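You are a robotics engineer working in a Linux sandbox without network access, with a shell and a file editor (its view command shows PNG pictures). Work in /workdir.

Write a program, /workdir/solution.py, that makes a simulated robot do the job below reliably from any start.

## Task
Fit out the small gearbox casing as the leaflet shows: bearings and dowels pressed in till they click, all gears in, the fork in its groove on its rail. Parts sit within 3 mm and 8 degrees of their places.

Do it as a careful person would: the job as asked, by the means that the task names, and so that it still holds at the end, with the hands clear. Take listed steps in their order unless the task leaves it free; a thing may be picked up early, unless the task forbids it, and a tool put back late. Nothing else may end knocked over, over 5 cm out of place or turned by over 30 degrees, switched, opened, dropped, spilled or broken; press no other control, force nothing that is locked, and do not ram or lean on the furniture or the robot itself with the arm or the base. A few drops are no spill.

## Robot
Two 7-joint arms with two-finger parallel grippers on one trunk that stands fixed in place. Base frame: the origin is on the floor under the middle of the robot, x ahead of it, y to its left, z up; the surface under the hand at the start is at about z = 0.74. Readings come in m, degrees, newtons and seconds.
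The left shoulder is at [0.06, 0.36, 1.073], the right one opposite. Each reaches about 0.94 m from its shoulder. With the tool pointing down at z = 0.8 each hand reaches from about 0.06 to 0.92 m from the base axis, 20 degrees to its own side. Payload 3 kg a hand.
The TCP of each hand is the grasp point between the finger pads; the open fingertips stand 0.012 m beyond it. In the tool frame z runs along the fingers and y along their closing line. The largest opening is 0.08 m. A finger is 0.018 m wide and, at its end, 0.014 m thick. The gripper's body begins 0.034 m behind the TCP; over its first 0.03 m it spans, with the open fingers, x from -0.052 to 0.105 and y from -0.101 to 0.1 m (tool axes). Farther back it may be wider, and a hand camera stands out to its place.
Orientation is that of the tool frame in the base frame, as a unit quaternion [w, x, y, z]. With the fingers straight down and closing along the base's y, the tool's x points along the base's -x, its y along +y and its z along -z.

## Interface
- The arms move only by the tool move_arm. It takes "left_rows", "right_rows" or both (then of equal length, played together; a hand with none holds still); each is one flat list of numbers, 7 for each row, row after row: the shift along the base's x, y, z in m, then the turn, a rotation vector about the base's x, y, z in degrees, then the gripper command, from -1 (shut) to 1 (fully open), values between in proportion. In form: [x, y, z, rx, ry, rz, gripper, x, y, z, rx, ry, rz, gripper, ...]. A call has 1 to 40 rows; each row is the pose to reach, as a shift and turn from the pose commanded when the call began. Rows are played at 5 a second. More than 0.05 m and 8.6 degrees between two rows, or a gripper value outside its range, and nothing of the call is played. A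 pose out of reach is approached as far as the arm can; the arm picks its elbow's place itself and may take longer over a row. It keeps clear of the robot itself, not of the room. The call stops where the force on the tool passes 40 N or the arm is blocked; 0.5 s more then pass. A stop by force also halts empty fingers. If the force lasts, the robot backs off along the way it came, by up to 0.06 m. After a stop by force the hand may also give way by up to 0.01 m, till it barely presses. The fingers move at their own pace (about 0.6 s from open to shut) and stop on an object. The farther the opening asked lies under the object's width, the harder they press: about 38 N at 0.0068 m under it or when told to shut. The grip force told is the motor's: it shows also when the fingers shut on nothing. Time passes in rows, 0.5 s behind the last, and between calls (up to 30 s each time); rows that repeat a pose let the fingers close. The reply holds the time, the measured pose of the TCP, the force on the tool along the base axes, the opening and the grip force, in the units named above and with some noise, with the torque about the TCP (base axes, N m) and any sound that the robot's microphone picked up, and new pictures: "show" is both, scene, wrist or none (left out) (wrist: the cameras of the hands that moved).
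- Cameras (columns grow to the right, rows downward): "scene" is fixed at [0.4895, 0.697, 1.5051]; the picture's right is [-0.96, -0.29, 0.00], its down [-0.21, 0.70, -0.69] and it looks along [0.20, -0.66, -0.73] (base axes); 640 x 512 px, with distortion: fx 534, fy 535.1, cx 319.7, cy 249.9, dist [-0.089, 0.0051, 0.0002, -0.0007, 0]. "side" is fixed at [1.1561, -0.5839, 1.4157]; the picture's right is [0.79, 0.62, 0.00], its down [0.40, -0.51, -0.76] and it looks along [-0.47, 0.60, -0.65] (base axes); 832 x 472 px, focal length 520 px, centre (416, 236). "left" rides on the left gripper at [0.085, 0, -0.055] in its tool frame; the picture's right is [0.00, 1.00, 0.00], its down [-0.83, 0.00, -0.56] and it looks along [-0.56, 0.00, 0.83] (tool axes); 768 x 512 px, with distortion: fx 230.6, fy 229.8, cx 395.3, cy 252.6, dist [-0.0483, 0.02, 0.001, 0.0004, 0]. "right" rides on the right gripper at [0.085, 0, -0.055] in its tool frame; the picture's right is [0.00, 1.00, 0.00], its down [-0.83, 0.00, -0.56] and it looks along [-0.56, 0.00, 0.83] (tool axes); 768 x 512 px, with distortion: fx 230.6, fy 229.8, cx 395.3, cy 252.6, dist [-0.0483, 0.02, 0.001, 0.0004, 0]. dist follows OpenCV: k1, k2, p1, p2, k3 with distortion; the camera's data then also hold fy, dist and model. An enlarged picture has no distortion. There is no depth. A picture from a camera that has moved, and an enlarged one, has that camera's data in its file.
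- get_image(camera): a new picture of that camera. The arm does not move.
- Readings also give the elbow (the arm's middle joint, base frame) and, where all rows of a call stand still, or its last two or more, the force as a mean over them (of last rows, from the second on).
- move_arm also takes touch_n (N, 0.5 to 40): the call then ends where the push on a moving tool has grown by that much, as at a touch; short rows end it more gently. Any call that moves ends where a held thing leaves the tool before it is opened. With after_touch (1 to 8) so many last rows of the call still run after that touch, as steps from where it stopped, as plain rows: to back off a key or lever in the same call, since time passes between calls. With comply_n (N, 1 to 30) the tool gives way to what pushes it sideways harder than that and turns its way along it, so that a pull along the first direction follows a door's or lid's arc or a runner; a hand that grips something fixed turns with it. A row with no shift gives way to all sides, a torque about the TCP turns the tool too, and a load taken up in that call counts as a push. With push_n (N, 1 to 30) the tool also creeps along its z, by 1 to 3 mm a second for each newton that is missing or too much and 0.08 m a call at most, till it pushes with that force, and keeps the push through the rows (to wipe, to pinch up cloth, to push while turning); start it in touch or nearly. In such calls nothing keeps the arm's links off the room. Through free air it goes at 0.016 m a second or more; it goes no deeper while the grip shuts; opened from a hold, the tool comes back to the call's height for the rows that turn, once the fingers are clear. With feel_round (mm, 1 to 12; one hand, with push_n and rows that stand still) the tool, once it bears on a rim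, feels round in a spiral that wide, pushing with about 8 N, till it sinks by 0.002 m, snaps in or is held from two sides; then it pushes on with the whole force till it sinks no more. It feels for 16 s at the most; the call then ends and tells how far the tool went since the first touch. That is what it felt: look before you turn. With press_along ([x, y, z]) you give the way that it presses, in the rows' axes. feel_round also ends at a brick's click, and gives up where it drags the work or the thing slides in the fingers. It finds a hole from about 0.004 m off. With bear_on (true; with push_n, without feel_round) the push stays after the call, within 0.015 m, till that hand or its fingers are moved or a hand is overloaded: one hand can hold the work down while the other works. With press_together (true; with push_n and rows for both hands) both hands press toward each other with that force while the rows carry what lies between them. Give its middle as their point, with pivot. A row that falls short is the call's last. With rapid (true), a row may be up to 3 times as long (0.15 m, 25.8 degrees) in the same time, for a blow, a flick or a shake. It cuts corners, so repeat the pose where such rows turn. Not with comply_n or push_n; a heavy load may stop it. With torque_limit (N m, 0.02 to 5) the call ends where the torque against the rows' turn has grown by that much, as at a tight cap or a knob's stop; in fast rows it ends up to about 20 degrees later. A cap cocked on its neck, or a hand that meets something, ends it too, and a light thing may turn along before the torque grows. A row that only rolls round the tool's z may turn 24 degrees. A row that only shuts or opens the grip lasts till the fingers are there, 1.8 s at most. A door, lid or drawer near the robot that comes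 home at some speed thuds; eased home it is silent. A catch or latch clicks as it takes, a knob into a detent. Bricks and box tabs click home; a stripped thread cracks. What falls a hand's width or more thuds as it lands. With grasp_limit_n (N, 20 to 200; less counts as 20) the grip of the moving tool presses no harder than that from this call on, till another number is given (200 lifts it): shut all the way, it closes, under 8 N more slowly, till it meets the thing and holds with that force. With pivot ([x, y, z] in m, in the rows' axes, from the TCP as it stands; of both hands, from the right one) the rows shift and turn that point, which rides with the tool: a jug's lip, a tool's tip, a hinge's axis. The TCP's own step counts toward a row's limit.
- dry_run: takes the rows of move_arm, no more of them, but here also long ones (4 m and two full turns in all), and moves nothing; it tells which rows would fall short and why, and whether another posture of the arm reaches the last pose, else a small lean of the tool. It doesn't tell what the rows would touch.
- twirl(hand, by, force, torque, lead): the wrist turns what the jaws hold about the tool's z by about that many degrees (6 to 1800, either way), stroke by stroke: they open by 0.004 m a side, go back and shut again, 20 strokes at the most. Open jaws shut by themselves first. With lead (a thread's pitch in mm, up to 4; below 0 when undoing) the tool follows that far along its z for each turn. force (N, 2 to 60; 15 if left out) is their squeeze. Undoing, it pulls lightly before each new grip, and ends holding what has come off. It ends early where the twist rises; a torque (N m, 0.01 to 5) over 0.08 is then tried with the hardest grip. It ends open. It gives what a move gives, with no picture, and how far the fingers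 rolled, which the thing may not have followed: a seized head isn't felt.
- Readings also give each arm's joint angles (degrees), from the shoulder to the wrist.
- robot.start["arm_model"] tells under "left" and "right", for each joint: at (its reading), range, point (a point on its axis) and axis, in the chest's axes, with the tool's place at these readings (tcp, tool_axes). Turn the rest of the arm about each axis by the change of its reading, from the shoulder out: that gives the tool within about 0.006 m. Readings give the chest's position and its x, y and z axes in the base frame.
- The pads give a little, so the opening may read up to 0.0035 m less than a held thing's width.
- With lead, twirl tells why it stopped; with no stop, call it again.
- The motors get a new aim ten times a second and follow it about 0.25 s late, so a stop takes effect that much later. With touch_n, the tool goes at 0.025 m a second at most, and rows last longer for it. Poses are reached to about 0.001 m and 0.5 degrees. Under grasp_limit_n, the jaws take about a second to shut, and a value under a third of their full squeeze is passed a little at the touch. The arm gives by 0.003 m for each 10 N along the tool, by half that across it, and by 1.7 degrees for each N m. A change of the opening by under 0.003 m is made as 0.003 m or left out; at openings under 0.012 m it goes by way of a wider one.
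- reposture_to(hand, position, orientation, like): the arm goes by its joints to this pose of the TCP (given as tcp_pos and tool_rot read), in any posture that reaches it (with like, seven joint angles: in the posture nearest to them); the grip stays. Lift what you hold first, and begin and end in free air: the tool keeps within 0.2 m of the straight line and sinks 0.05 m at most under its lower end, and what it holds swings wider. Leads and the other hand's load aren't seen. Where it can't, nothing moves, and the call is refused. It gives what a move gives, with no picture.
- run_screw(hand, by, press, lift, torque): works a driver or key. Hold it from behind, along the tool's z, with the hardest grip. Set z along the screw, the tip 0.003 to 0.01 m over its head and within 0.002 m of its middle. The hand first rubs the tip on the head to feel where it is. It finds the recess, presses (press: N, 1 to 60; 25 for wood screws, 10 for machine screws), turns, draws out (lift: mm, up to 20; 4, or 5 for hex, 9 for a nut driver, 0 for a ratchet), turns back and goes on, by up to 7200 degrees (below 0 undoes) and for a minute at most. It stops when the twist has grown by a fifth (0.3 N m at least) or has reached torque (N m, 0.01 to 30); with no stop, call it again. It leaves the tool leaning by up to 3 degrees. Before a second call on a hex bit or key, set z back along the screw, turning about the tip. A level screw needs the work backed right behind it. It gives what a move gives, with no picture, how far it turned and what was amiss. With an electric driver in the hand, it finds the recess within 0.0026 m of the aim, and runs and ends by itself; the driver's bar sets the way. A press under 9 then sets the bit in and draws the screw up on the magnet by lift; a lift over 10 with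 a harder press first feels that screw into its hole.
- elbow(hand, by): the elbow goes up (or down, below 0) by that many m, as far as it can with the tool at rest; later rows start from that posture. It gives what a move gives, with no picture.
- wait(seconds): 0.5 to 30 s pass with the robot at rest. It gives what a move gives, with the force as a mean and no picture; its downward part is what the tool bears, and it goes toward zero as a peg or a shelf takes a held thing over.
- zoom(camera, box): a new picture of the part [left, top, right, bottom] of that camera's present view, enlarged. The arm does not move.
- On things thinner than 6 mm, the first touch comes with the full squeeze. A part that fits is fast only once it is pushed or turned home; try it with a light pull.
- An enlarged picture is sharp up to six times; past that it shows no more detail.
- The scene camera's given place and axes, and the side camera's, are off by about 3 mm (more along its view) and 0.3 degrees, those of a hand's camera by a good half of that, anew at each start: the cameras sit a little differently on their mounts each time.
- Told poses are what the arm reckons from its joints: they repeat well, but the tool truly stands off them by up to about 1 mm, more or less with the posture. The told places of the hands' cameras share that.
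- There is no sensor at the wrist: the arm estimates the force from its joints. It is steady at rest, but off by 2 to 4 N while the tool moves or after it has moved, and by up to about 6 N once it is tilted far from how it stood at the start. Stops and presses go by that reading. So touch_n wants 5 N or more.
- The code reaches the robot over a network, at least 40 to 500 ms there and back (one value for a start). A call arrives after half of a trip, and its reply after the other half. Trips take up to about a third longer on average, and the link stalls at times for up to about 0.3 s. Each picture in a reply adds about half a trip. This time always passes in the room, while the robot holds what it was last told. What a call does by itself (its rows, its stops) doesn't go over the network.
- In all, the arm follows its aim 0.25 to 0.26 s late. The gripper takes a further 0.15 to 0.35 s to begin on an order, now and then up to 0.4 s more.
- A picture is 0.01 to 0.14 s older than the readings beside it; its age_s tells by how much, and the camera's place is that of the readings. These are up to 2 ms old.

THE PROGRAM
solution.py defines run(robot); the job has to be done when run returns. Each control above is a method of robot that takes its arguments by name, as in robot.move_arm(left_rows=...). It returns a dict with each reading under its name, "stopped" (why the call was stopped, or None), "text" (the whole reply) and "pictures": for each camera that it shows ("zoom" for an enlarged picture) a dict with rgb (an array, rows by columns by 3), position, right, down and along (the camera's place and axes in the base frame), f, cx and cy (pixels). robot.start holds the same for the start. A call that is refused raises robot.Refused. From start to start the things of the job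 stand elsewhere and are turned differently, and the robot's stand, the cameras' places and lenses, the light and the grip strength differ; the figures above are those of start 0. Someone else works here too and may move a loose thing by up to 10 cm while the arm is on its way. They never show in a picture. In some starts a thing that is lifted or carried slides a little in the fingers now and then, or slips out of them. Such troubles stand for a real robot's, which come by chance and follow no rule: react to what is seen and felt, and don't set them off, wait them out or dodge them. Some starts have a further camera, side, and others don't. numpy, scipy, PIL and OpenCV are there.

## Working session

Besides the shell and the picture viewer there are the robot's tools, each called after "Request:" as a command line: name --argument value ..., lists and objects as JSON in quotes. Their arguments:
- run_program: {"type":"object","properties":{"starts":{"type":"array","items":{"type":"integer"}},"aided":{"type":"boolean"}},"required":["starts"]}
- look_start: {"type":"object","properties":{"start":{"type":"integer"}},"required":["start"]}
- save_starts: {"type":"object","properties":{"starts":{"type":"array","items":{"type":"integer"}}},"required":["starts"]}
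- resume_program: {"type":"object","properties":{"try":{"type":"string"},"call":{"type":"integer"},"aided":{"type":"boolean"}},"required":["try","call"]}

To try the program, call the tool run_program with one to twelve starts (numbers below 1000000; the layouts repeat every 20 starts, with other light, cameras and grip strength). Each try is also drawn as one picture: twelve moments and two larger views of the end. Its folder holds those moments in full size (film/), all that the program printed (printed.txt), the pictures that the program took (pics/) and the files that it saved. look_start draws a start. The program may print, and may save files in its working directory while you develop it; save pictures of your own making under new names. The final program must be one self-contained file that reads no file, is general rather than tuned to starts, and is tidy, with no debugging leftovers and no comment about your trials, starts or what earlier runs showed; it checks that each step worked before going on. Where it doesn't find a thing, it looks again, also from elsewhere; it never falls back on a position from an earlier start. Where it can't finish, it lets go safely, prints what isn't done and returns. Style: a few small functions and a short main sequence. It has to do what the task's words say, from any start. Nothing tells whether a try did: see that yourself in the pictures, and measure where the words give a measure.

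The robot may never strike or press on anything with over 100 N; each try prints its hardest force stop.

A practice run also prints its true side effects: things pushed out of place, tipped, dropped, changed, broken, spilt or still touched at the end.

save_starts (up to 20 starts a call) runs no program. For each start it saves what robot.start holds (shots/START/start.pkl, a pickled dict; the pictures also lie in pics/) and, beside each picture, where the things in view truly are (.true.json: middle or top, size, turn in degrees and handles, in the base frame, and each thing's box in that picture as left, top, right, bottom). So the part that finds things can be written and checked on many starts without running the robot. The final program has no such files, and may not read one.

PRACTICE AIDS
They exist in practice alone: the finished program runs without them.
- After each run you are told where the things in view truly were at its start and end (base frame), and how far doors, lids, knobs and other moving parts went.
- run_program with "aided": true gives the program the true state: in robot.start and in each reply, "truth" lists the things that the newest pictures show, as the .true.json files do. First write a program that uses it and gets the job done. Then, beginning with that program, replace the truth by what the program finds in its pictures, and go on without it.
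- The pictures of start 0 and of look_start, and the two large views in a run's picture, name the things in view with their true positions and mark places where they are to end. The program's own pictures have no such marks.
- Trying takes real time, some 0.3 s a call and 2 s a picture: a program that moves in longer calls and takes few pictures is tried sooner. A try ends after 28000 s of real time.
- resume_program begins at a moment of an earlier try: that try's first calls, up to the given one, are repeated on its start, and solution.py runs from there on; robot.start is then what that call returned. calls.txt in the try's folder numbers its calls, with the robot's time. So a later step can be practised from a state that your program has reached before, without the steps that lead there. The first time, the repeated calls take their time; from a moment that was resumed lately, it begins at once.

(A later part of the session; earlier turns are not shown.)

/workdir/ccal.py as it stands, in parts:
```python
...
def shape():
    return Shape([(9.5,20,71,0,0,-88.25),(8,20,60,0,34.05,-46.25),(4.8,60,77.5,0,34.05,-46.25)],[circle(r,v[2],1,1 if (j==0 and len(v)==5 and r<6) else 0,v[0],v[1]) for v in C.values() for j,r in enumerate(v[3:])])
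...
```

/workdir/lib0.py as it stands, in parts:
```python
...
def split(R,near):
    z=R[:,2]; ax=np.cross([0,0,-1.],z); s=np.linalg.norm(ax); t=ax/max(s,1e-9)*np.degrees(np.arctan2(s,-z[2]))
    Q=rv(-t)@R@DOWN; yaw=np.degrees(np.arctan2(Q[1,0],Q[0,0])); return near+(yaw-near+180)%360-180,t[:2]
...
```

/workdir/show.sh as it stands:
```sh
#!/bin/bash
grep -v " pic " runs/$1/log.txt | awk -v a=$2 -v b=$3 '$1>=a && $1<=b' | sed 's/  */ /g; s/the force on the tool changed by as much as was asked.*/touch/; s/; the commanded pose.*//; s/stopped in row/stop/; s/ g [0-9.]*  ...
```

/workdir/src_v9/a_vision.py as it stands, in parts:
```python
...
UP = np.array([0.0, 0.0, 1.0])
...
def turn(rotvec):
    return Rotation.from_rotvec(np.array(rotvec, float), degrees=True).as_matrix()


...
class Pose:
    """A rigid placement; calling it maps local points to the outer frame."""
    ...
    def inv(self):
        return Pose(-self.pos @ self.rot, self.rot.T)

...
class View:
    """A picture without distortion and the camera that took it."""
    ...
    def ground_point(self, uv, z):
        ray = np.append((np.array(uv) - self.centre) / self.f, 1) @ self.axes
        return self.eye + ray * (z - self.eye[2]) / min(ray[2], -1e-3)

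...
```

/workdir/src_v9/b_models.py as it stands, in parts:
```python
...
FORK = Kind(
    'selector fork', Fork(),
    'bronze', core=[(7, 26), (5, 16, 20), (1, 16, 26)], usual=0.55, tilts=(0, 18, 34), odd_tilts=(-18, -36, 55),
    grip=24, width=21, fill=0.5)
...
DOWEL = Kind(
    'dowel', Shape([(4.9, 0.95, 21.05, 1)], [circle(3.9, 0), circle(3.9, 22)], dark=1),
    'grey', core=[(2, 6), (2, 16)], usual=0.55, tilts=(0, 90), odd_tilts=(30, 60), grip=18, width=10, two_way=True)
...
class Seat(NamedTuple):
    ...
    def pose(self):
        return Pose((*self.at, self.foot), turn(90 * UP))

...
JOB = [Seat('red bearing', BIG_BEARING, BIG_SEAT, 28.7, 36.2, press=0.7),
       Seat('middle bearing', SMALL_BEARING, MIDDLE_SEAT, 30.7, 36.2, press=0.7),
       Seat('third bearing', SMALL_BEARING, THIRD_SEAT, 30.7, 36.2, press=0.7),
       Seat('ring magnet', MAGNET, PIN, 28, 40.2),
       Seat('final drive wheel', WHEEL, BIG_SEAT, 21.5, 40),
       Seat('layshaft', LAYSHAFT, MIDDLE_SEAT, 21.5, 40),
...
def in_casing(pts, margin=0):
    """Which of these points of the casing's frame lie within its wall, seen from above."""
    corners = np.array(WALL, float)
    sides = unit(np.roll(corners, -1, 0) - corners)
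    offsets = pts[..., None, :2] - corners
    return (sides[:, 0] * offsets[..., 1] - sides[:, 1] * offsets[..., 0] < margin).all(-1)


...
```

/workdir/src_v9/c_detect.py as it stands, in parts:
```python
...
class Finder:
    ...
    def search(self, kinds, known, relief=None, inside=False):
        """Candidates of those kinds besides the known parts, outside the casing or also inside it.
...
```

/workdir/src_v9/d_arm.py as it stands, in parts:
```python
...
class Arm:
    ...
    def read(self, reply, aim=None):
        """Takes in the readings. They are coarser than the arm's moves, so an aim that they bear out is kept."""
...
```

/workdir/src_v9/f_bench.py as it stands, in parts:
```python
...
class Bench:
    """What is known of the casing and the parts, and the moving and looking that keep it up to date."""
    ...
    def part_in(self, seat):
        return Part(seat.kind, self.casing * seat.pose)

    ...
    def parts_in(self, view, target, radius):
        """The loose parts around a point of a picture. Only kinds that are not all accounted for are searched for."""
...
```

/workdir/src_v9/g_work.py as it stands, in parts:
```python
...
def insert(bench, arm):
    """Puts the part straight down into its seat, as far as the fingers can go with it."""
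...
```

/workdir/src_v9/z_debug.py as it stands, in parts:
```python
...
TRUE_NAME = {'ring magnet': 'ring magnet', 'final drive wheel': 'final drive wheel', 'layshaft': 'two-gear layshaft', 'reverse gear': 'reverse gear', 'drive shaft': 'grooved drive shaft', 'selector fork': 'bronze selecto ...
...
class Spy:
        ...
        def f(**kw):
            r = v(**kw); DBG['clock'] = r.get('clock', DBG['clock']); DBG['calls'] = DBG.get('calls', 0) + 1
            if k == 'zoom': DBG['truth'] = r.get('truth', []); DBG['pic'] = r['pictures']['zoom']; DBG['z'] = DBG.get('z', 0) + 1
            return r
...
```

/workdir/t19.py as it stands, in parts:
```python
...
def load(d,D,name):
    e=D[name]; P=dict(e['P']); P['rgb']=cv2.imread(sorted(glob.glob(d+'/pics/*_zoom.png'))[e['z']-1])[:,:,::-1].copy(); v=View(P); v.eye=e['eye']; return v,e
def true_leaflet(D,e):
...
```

```bash
cd /workdir && cat > t21.py <<'EOF'
import glob,pickle,re,numpy as np,os
R=[]
for d in sorted(glob.glob('runs/02[4-9]_*')+glob.glob('runs/03*_*')):
    if not os.path.exists(d+'/data.pkl'): continue
    D=pickle.load(open(d+'/data.pkl','rb')); seat=''; wide=None
    L=open(d+'/log.txt').read().split('\n')
    for i,l in enumerate(L):
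        if '=====' in l: seat=l.split('===== ')[1]
        if 'refit wide' in l: wide=[float(x) for x in l.split()[-2:]]; continue
        if ' refit ' in l:
            m=re.search(r'refit \((\S+) (\S+) (\S+)\) (\S+) (\S+) (\S+)',l); j=[float(x) for x in m.groups()]
            name=L[i+1].split()[2]; e=D[name]
            T=[t for t in e['truth'] if 'casing' in t['name']]
            R.append((d[5:],seat,name,j[:3],j[5],wide,e['eye'][2]-740,e['pose'],T[0] if T else None)); wide=None
pickle.dump(R,open('t21.pkl','wb'))
print(len(R), R[5][-1])
for r in R:
    if np.linalg.norm(r[3])>2.2 and r[1]: print(r[0],r[1],r[2],r[3],r[4],r[5],'eye z %.0f'%r[6])
for lo,hi in ((0,70),(70,85),(85,100),(100,120),(120,150),(150,200),(200,400)):
    x=[r for r in R if lo<r[6]<=hi and r[1]]
    if x: print(lo,hi,len(x),'q',np.percentile([r[4] for r in x],[0,5,50]).round(2),'jump',np.percentile([np.linalg.norm(r[3]) for r in x],[50,95,100]).round(2))
EOF
python t21.py
```

```text
2274 {'name': 'small gearbox casing', 'centre': [0.573, 0.021, 0.785], 'size': [0.243, 0.161, 0.066], 'yaw': -90.0, 'tilt': 0, 'foot_top_z': [0.752, 0.818]}
024_start108 far dowel d085_casing [-2.2, 0.59, 0.86] 0.44 None eye z 210
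024_start112 reverse gear d058_casing [2.27, 1.18, -0.18] 0.48 None eye z 193
024_start112 drive shaft d065_casing [-2.03, -1.25, 0.03] 0.51 None eye z 234
024_start112 selector rail d081_casing [-1.32, -1.72, 0.61] 0.45 None eye z 286
024_start112 near dowel d102_casing [1.82, 1.58, -0.53] 0.37 None eye z 216
024_start115 drive shaft d064_casing [1.48, 1.63, -0.28] 0.52 None eye z 281
024_start116 reverse gear d053_casing [-0.72, 2.71, 0.89] 0.53 [0.16, 0.53] eye z 191
024_start116 drive shaft d060_casing [-0.01, -2.56, -0.98] 0.5 None eye z 234
024_start116 selector fork d083_casing [-0.31, 2.5, 1.13] 0.54 None eye z 201
024_start116 far dowel d097_casing [0.56, -2.44, -0.97] 0.44 None eye z 213
024_start117 red bearing d011_casing [2.46, -0.08, -0.07] 0.55 None eye z 155
024_start137 red bearing d011_casing [0.63, 3.43, -0.76] 0.53 [0.25, 0.53] eye z 153
024_start137 middle bearing d018_casing [-0.29, -2.75, 0.46] 0.56 None eye z 154
024_start137 third bearing d025_casing [0.43, 2.91, -0.81] 0.43 [0.25, 0.43] eye z 152
024_start137 final drive wheel d039_casing [-0.93, -2.84, 0.31] 0.49 [0.19, 0.49] eye z 207
024_start137 reverse gear d056_casing [0.71, 3.29, -0.52] 0.48 [0.17, 0.48] eye z 194
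024_start137 drive shaft d063_casing [-0.69, -3.42, 0.22] 0.52 [0.26, 0.52] eye z 235
024_start137 selector fork d070_casing [1.21, 3.2, -0.36] 0.39 [0.23, 0.39] eye z 219
024_start137 far dowel d099_casing [-0.96, -2.59, 1.11] 0.58 None eye z 158
024_start137 near dowel d106_casing [-0.29, 2.41, -0.98] 0.37 None eye z 211
026_start126 far dowel d096_casing [-2.43, 0.89, -0.81] 0.55 None eye z 182
026_start138 selector rail d076_casing [-1.61, 1.56, 0.09] 0.42 None eye z 284
026_start138 far dowel d083_casing [1.73, -1.91, -0.34] 0.51 None eye z 216
027_start148 near dowel d101_casing [2.01, -1.39, -0.3] 0.41 None eye z 211
027_start151 selector rail d080_casing [0.74, -2.03, -0.82] 0.44 None eye z 287
027_start151 far dowel d096_casing [1.74, -2.23, -0.89] 0.48 None eye z 160
027_start151 near dowel d103_casing [-0.14, 2.56, 1.24] 0.4 [0.18, 0.4] eye z 213
027_start154 red bearing d011_casing [1.3, 1.83, 0.15] 0.58 None eye z 151
027_start154 final drive wheel d039_casing [-1.56, -1.65, -0.07] 0.53 None eye z 205
027_start154 reverse gear d053_casing [1.73, 2.16, -0.17] 0.51 None eye z 192
027_start154 drive shaft d060_casing [-1.1, -2.16, -0.13] 0.47 None eye z 278
027_start154 selector fork d067_casing [1.44, 1.78, -0.2] 0.46 None eye z 215
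027_start154 far dowel d088_casing [-1.54, -1.85, -0.03] 0.57 None eye z 179
027_start154 near dowel d101_casing [1.65, 1.57, 0.2] 0.33 [0.33, 0.33] eye z 90
028_start161 near dowel d099_casing [-1.65, 1.8, -0.2] 0.43 None eye z 218
028_start162 middle bearing d018_casing [0.04, -1.84, -1.47] 0.45 None eye z 153
028_start162 final drive wheel d039_casing [-0.08, 2.04, 1.26] 0.48 None eye z 203
028_start162 reverse gear d053_casing [0.15, -1.85, -1.49] 0.38 None eye z 193
028_start162 far dowel d090_casing [-1.02, 2.66, 1.19] 0.5 None eye z 176
028_start162 near dowel d097_casing [0.22, -2.81, -1.35] 0.36 [0.27, 0.36] eye z 213
028_start163 selector rail d080_casing [1.98, 1.08, 1.28] 0.39 None eye z 285
028_start163 far dowel d089_casing [-1.86, -1.05, -1.04] 0.35 [0.35, 0.36] eye z 210
028_start169 near dowel d103_casing [-0.67, 2.09, -0.63] 0.36 None eye z 215
029_start168 red bearing d015_casing [-0.4, -2.38, -0.05] 0.62 None eye z 154
029_start168 middle bearing d022_casing [0.53, 2.2, 0.36] 0.6 None eye z 152
029_start168 third bearing d029_casing [-0.42, -2.18, -0.17] 0.5 None eye z 154
029_start168 final drive wheel d043_casing [0.61, 2.53, -0.07] 0.53 None eye z 205
029_start168 reverse gear d057_casing [-0.66, -2.06, -0.97] 0.41 None eye z 193
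029_start168 drive shaft d064_casing [1.13, 2.25, -0.0] 0.53 None eye z 232
029_start171 third bearing d030_casing [2.13, 0.5, 0.84] 0.51 None eye z 153
029_start171 ring magnet d037_casing [-2.25, -0.51, -0.99] 0.53 [0.31, 0.53] eye z 155
029_start171 selector fork d072_casing [2.48, 1.06, 0.75] 0.39 None eye z 229
029_start171 selector rail d079_casing [-2.2, -0.28, -1.06] 0.35 None eye z 286
029_start171 near dowel d102_casing [2.63, 0.64, 1.1] 0.3 [0.3, 0.37] eye z 216
029_start172 selector rail d079_casing [0.16, 2.67, -0.09] 0.44 None eye z 283
029_start175 far dowel d105_casing [1.91, 0.2, 1.13] 0.49 None eye z 156
029_start185 third bearing d025_casing [1.65, -1.56, -0.27] 0.4 None eye z 155
029_start185 selector fork d073_casing [1.9, -1.1, -0.17] 0.45 None eye z 206
029_start205 middle bearing d018_casing [-1.67, -1.92, -0.57] 0.47 None eye z 151
029_start205 third bearing d025_casing [1.78, 1.81, -0.07] 0.53 None eye z 152
029_start205 layshaft d073_casing [-1.54, -1.85, -0.03] 0.45 None eye z 142
029_start205 reverse gear d080_casing [1.82, 1.46, 0.54] 0.5 None eye z 193
029_start205 selector fork d097_casing [-1.79, -1.43, -0.73] 0.44 None eye z 170
029_start205 far dowel d111_casing [-1.5, -1.24, -1.06] 0.29 [0.29, 0.32] eye z 211
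029_start205 far dowel d118_casing [1.55, 2.01, 0.75] 0.52 None eye z 179
029_start205 near dowel d134_casing [-3.28, -1.05, -0.99] 0.42 [0.17, 0.42] eye z 209
030_start189 drive shaft d064_casing [2.03, -1.45, 1.17] 0.46 None eye z 233
031_start187 near dowel d102_casing [5.7, -5.1, 0.13] 0.26 [0.2, 0.26] eye z 51
031_start187 near dowel d223_casing [-5.5, 5.4, 0.04] 0.47 [0.19, 0.47] eye z 177
031_start202 near dowel d102_casing [-1.98, 1.21, -0.53] 0.38 None eye z 214
031_start203 ring magnet d034_casing [0.77, 1.83, 0.98] 0.51 None eye z 150
0 70 1 q [0.26 0.26 0.26] jump [7.65 7.65 7.65]
70 85 1 q [0.37 0.37 0.37] jump [0.35 0.35 0.35]
85 100 6 q [0.3  0.3  0.36] jump [0.35 1.87 2.29]
100 120 270 q [0.32 0.44 0.52] jump [0.31 0.55 0.79]
120 150 216 q [0.29 0.4  0.5 ] jump [0.31 1.37 2.41]
150 200 992 q [0.33 0.41 0.5 ] jump [0.4  1.97 7.71]
200 400 703 q [0.29 0.36 0.47] jump [0.61 2.21 3.58]
```

```bash
cd /workdir; echo ----; cat drops.py; echo ----; cat x1.py | cut -c1-200 | head -40; echo ----; cat x2.py | cut -c1-200 | head -40; cat build.py; for r in 024 025 026 027 028 029 030 031; do for d in runs/${r}_*; do grep -c "" $d/printed.txt >/dev/null; done; done; cat runs/02[4-9]_*/printed.txt runs/03*/printed.txt | grep ':' | sort | uniq -c | sort -rn | head -50
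```

```text
----
import sys,glob,re
for d in sorted(glob.glob('runs/%s_*'%sys.argv[1])):
    try: L=[l for l in open(d+'/log.txt').read().split('\n') if ' pic ' not in l]
    except: continue
    seat='';g=None
    for i,l in enumerate(L):
        if '=====' in l: seat=l.split('=====')[1].strip()
        m=re.search(r'mv . \d+ touch_n at \((\S+) (\S+) (\S+)\)',l)
        if m: g=(l.split()[0],[float(v) for v in m.groups()])
        if 'left the tool' in l or 'has slipped' in l:
            m=re.search(r' at \((\S+) (\S+) (\S+)\)',l)
            nxt=[x for x in L[i:] if '=====' in x and seat not in x]
            fin=[x for x in L[i:] if 'part est' in x]
            f=re.search(r'est \((\S+) (\S+) (\S+)\) tilt (\S+)',fin[0]) if fin else None
            print(d[5:],l.split()[0],seat,'dt',g and int(l.split()[0])-int(g[0]),'from pick',m and [round(float(a)-b) for a,b in zip(m.groups(),g[1])],'refound',f and (int(fin[0].split()[0])-int(l.split()[0]),[round(float(a)-b) for a,b in zip(f.groups()[:2],g[1])],f.group(4)))
----
def run(robot):
    bench=Bench(robot); watch(bench,robot); L,A=bench.arms; A.opening=0
    def say(t): print(t,A.pose.pos.round(1),A.coords(A.pose)[3:].round(1),A.reply['right_ft_force'],A.reply['right_joint angles'],A.reply['right_elbow'],A.reply['stopped'])
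    say('start')
    L.move(Pose((450,80,900),tool_rot([0,0,0,0,0,-90])@turn((0,25,0))))
    def pic():
        robot.get_image(camera='left'); robot.get_image(camera='scene')
    p=A.pose; print(A.strain([p.raised(-k) for k in (0,30,60,90)]),A.angles.round())
    for k in range(8):
        ok=A.move(A.pose.raised(-12),step=4,touch_n=10); say(k)
        if not ok: break
    pic(); A.move(A.pose.raised(50)); A.move(A.rest)
    L.move(Pose((600,200,900),DOWN))
    def raw(rows,**k):
        r=robot.move_arm(left_rows=np.ravel([[*np.array(d)/1000,0,0,0,1] for d in rows]).tolist(),**k); L.read(r); return L.coords(L.pose)
    c0=raw([(0,0,0)]*3); cmd=np.zeros(3); out=[]
    for d,k in [((0,0,0),{})]*3+[((.5,0,0),{})]*3+[((0,0,-10),{})]*2+[((0,0,0),{})]*2+[((0,0,10),{})]*2+[((0,0,-6),dict(touch_n=12))]*2+[((0,-.5,0),{})]*2+[((0,0,0),{})]:
        c=raw([d,d],**k); cmd+=d; print(d,(c-c0-np.r_[cmd,0,0,0]).round(2), (1000*np.array(robot.get_image(camera='left')['pictures']['left']['position'])-L.pose(CAMERA_AT)).round(2))
    for k in range(3):
        L.read(robot.wait(seconds=1)); print('wait',(L.coords(L.pose)-c0-np.r_[cmd,0,0,0]).round(2))
----
def run(robot):
    bench = Bench(robot); watch(bench, robot)
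    rng = np.random.default_rng(int(robot.start['left_tcp_pos'][0] * 1e4))
    for arm in bench.arms: arm.go(arm.rest)
    data = []
    for arm in bench.arms:
        for k in range(22):
            pos = np.array([rng.uniform(360, 560), arm.sign * rng.uniform(-80, 460), rng.uniform(890, 950)])
            yaw = arm.middle_yaw(pos) + rng.uniform(-135, 135)
            lean = rng.uniform(-14, 14, 2) * (k % 2)
            goal = Pose(pos, tool_rot([0, 0, 0, *lean, yaw]))
            P = arm.way(arm.pose, goal, 40)
            for i in range(0, len(P), 6):
                q0 = arm.angles; p0 = arm.pose
                arm.play(P[i:i + 6]); short = 'out of reach' in arm.reply['text']
                data.append((arm.side, q0, pz(p0), [pz(p) for p in P[i:i + 6]], arm.angles, short))
                if short: break
            note(arm.side, pos, yaw, lean, arm.angles, short)
            if short or abs(arm.angles[4]) > 100:
                try:
                    arm.move(arm.pose.raised(60)); arm.untwist()
                except robot.Refused as e: note('refused')
        arm.move(arm.rest)
    pickle.dump((robot.start['arm_model'], robot.start['chest position'], robot.start['chest axes'], data), open('ik.pkl', 'wb'))
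import glob,sys
final='final' in sys.argv
txt=''.join(open(f).read() for f in sorted(glob.glob('/workdir/src/[a-h]_*.py')))
if final: txt=''.join(l for l in txt.splitlines(True) if not l.rstrip().endswith('#D'))
else:
    txt+=open('/workdir/src/z_debug.py').read()
    for a in sys.argv[1:]: txt+='\n'+open(a).read()
open('/workdir/solution.py','w').write(txt); compile(txt,'solution.py','exec'); print(txt.count('\n'),'lines')
     13 selector fork: no selector fork was found
     12 near dowel: there is no room to take the dowel
     12 layshaft: the layshaft is no longer where it was seen
      9 selector fork: the fingers met something on the way down
      9 near dowel: the dowel is no longer where it was seen
      8 third bearing: there is no room to take the small bearing
      6 third bearing: the hand was stopped on its way
      5 selector rail: the hand was stopped on its way
      5 selector rail: no selector rail was found
      5 selector fork: the hand was stopped on its way
      5 red bearing: the red bearing is no longer where it was seen
      5 near dowel: the fingers missed the dowel
      5 layshaft: the place is out of reach
      5 far dowel: the dowel has turned too far in the fingers
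      4 near dowel: the hand was stopped on its way
      4 middle bearing: the small bearing is no longer where it was seen
      4 middle bearing: the hand was stopped on its way
      4 layshaft: the hand was stopped on its way
      4 layshaft: the fingers missed the layshaft
      4 final drive wheel: the final drive wheel is no longer where it was seen
      4 drive shaft: the hand was stopped on its way
      3 selector rail: there is no room to take the selector rail
      3 ring magnet: the ring magnet is no longer where it was seen
      3 reverse gear: the hand was stopped on its way
      3 final drive wheel: the hand was stopped on its way
      2 third bearing: the small bearing is no longer where it was seen
      2 selector rail: the selector rail is no longer where it was seen
      2 selector fork: there is no room to take the selector fork
      2 red bearing: the hand was stopped on its way
      2 near dowel: no dowel was found
      2 far dowel: the hand was stopped on its way
      2 far dowel: the dowel is no longer where it was seen
      2 Not done: near dowel
      1 third bearing: no small bearing was found
      1 selector fork: the selector fork is no longer where it was seen
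      1 selector fork: the selector fork has turned too far in the fingers
      1 selector fork: row 5 steps farther than a row can; nothing moved
      1 reverse gear: the reverse gear is no longer where it was seen
      1 near dowel: the near dowel does not sit in its seat
      1 near dowel: the dowel has turned too far in the fingers
      1 near dowel: row 1 steps farther than a row can; nothing moved
      1 layshaft: there is no room to take the layshaft
      1 layshaft: the layshaft did not go in
      1 layshaft: no layshaft was found
      1 final drive wheel: there is no room to take the final drive wheel
      1 Not done: third bearing, ring magnet, final drive wheel, layshaft, reverse gear, drive shaft, selector fork, selector rail, far dowel, near dowel
      1 Not done: selector rail, far dowel, near dowel
      1 Not done: selector fork, selector rail, far dowel, near dowel
```

```bash
cd /workdir
cat > t22.py <<'EOF'
"""collects lost-mode candidates near the casing (sol_v9) -> t22.pkl"""
import os,sys,glob,pickle,time,cv2,re,numpy as np,importlib,random
sys.path.insert(0,'/workdir'); os.chdir('/tmp'); S=importlib.import_module('sol_v9'); os.chdir('/workdir')
globals().update({k:v for k,v in vars(S).items() if not k.startswith('__')}); cv2.setNumThreads(1)
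def load(d,D,name):
    e=D[name]; P=dict(e['P']); P['rgb']=cv2.imread(sorted(glob.glob(d+'/pics/*_zoom.png'))[e['z']-1])[:,:,::-1].copy(); v=View(P); v.eye=e['eye']; return v,e
def true_leaflet(D,e):
    T=[t for x in [e]+list(D.values()) for t in x['truth'] if 'leaf' in t['name']][0]
    return Pose(np.array(T['centre'])*1000*(1,1,0)+740*UP,turn((T['yaw']+90)*UP))*Pose((-97.5,0,0))
want={(r[0],r[1]) for r in pickle.load(open('t19_new.pkl','rb')) if any(in_casing(np.array(y[2]),15) for y in r[4])}
jobs=[]
for d in sorted(glob.glob('runs/02[4-9]_*')+glob.glob('runs/03[01]_*')):
    if not os.path.exists(d+'/data.pkl'): continue
    n=0
    for l in open(d+'/log.txt'):
        if '=====' in l: n=[s.name for s in JOB].index(l.split('===== ')[1].strip())
        if ' pic ' in l and '_seen' in l and ((d,l.split()[2]) in want or '031_start208' in d and n==4): jobs.append((d,l.split()[2],n))
print(len(jobs),'pictures',flush=True); R=[]; last=None
for d,name,n in jobs:
    if d!=last: D=pickle.load(open(d+'/data.pkl','rb')); last=d
    v,e=load(d,D,name); k=JOB[n].kind
    if not e['truth']: continue
    b=Bench.__new__(Bench); b.casing=Pose(*e['casing']); b.leaflet=true_leaflet(D,e); b.loose,b.filled,b.doubted,b.lost=[],JOB[:n],[],k
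    b.drops=[b.part_in(JOB[n])]
    seen=[p for p in b.parts_in(v,v.ground_point((384,256),760),210) if p.kind is k]
    T=[x for x in e['truth'] if x['name']==TRUE_NAME[k.name] and all(np.linalg.norm(f.pose([0,0,k.shape.height/2])-np.array(x['centre'])*1000)>6 for f in b.fitted if f.kind is k)]
    for p in seen:
        c=p.pose([20,0,14] if k is FORK else [0,0,k.shape.height/2])
        ok=[x for x in T if np.linalg.norm(c-np.array(x['centre'])*1000)<12 and min(abs(x['tilt']-p.pose.tilt),abs(180-x['tilt']-p.pose.tilt) if k.two_way else 99)<(35 if k is DOWEL else 20)]
        if in_casing(b.casing.inv()(p.middle),25): R.append((d,name,n,bool(ok),float(p.score),p.pose.pos,p.pose.rot))
    pickle.dump(R,open('t22.pkl','wb'))
print('done')
EOF
export OMP_NUM_THREADS=1 OPENBLAS_NUM_THREADS=1; nohup python t22.py > t22.txt 2>&1 &
sleep 8; cat t22.txt; cat ed.py; cat t10.py | head -30; grep " pic " runs/031_start200/log.txt | awk '$1>500 && $1<900' | head -30; ./show.sh 031_start200 480 640 170 | head -50
```

```text
92 pictures
def sub(f,old,new,n=1):
    f='src/'+f; s=open(f).read(); assert old in s,(f,old); open(f,'w').write(s.replace(old,new) if n==0 else s.replace(old,new,n))
def between(f,a,b,new):
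    f='src/'+f; s=open(f).read(); i=s.index(a); j=s.index(b,i) if b else len(s); open(f,'w').write(s[:i]+new+s[j:])
from t4 import *
exec(open('x3.py').read().split('\n')[0])
def fake_arm(side,angles=None):
    a=Arm.__new__(Arm); a.side=side; a.sign=1 if side=='left' else -1; m=ARM_MODEL[side]; chest=Pose((0,0,1072.9))
    a.joints=list(zip(np.array(m['axis']),chest(1000*np.array(m['point'])))); a.zero,a.limits=np.array(m['at']),np.array(m['range']).T; a.limits[0,3]=STRETCHED_ELBOW
    a.home=chest*Pose(1000*np.array(m['tcp']),np.transpose(m['tool_axes'])); a.shoulder=a.joints[0][1]; a.rest=Pose(a.shoulder+(300,100*a.sign,-50),DOWN); a.shunned=[]
    a.angles=np.array(PLAIN_POSTURE if angles is None else angles,float); p,r,_=a.forward(a.angles[None]); a.pose=Pose(p[0],r[0]); return a
def why(b,part,seat,arms):
    ways=list(pinches(b.relief(part),part)); relief=Relief(b.casing,[o for o in b.loose if o is not part]+b.fitted)
    print('pinches',len(ways),'min',min(w[0] for w in ways) if ways else None)
    for a in arms:
        for cost,pick,hold,angles in picks(a,ways):
            pl=list(places(relief,b.casing,seat,hold))
            if not pl: print(a.side,'pick %.1f'%cost,a.coords(pick).round(),'contact',contact(part.kind,hold),'no places'); continue
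            goals=[b.casing*h*hold.inv() for _,h in pl]; st,an=a.rehearse(goals,starts=[pick]*len(goals),angles=angles)
            o=np.argsort(st+[c for c,_ in pl])[:2]
            print(a.side,'pick %.1f'%cost,a.coords(pick).round()[3:],'contact',contact(part.kind,hold),len(pl),[('%.1f+%.1f'%(pl[i][0],st[i]),a.coords(goals[i])[3:].round().tolist(),an[i].round().astype(int).tolist()) for i in o])
if __name__=='__main__':
    d='runs/026_start121'; v,e=load(d,'d089_seen'); b=bench(e,11); b.loose=b.parts_in(v,v.ground_point((384,256),760),140); p=b.loose[0]
    print(p.pose.pos,p.pose.heading,p.pose.tilt)
    why(b,p,JOB[11],[fake_arm('left'),fake_arm('right')])
  507       pic d082_seen call 277
  513       pic d083_seen call 279
  515       pic d084_seen call 281
  524       pic d085_seen call 285
  528       pic d086_seen call 288
  531       pic d087_seen call 290
  535       pic d088_seen call 293
  545       pic d089_seen call 297
  548       pic d090_seen call 299
  559       pic d091_seen call 303
  562       pic d092_seen call 305
  570       pic d093_seen call 307
  594       pic d094_seen call 313
  600       pic d095_seen call 315
  604       pic d096_seen call 318
  615       pic d097_seen call 323
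  619       pic d098_seen call 325
  623       pic d099_seen call 327
  637       pic d100_seen call 330
  644       pic d101_seen call 332
  647       pic d102_seen call 334
  656       pic d103_seen call 338
  662       pic d104_seen call 340
  674       pic d105_seen call 343
  685       pic d106_seen call 346
  688       pic d107_seen call 348
  691       pic d108_seen call 350
  694       pic d109_seen call 352
  705       pic d110_seen call 357
  708       pic d111_seen call 359
 480 seen 
 490 seen dowel 1.12 (52.5 -382.1 3.38) t88
 494 seen dowel 1.11 (53.1 -382.2 3.20) t91
 498 seen 
 507 seen 
 513 seen 
 515 seen 
 524 seen dowel 1.31 (53.9 -381.3 2.94) t90; dowel 1.15 (-94.1 -353.5 4.27) t91
 528 seen 
 531 seen 
 535 seen selector rail 0.79 (-96.2 159.4 100.8) t1
 545 seen 
 548 seen 
 559 seen dowel 1.05 (53.3 -381.0 3.11) t91; dowel 1.14 (-93.2 -352.3 4.80) t90
 562 seen 
 570 seen selector rail 1.14 (-96.1 160.1 99.2) t0
 594 seen selector rail 1.22 (-96.1 159.0 99.7) t1
 600 seen 
 604 seen 
 615 seen dowel 1.12 (52.7 -382.0 3.21) t88
 619 seen dowel 1.06 (53.0 -382.8 2.56) t94
 623 seen 
 637 seen 
```

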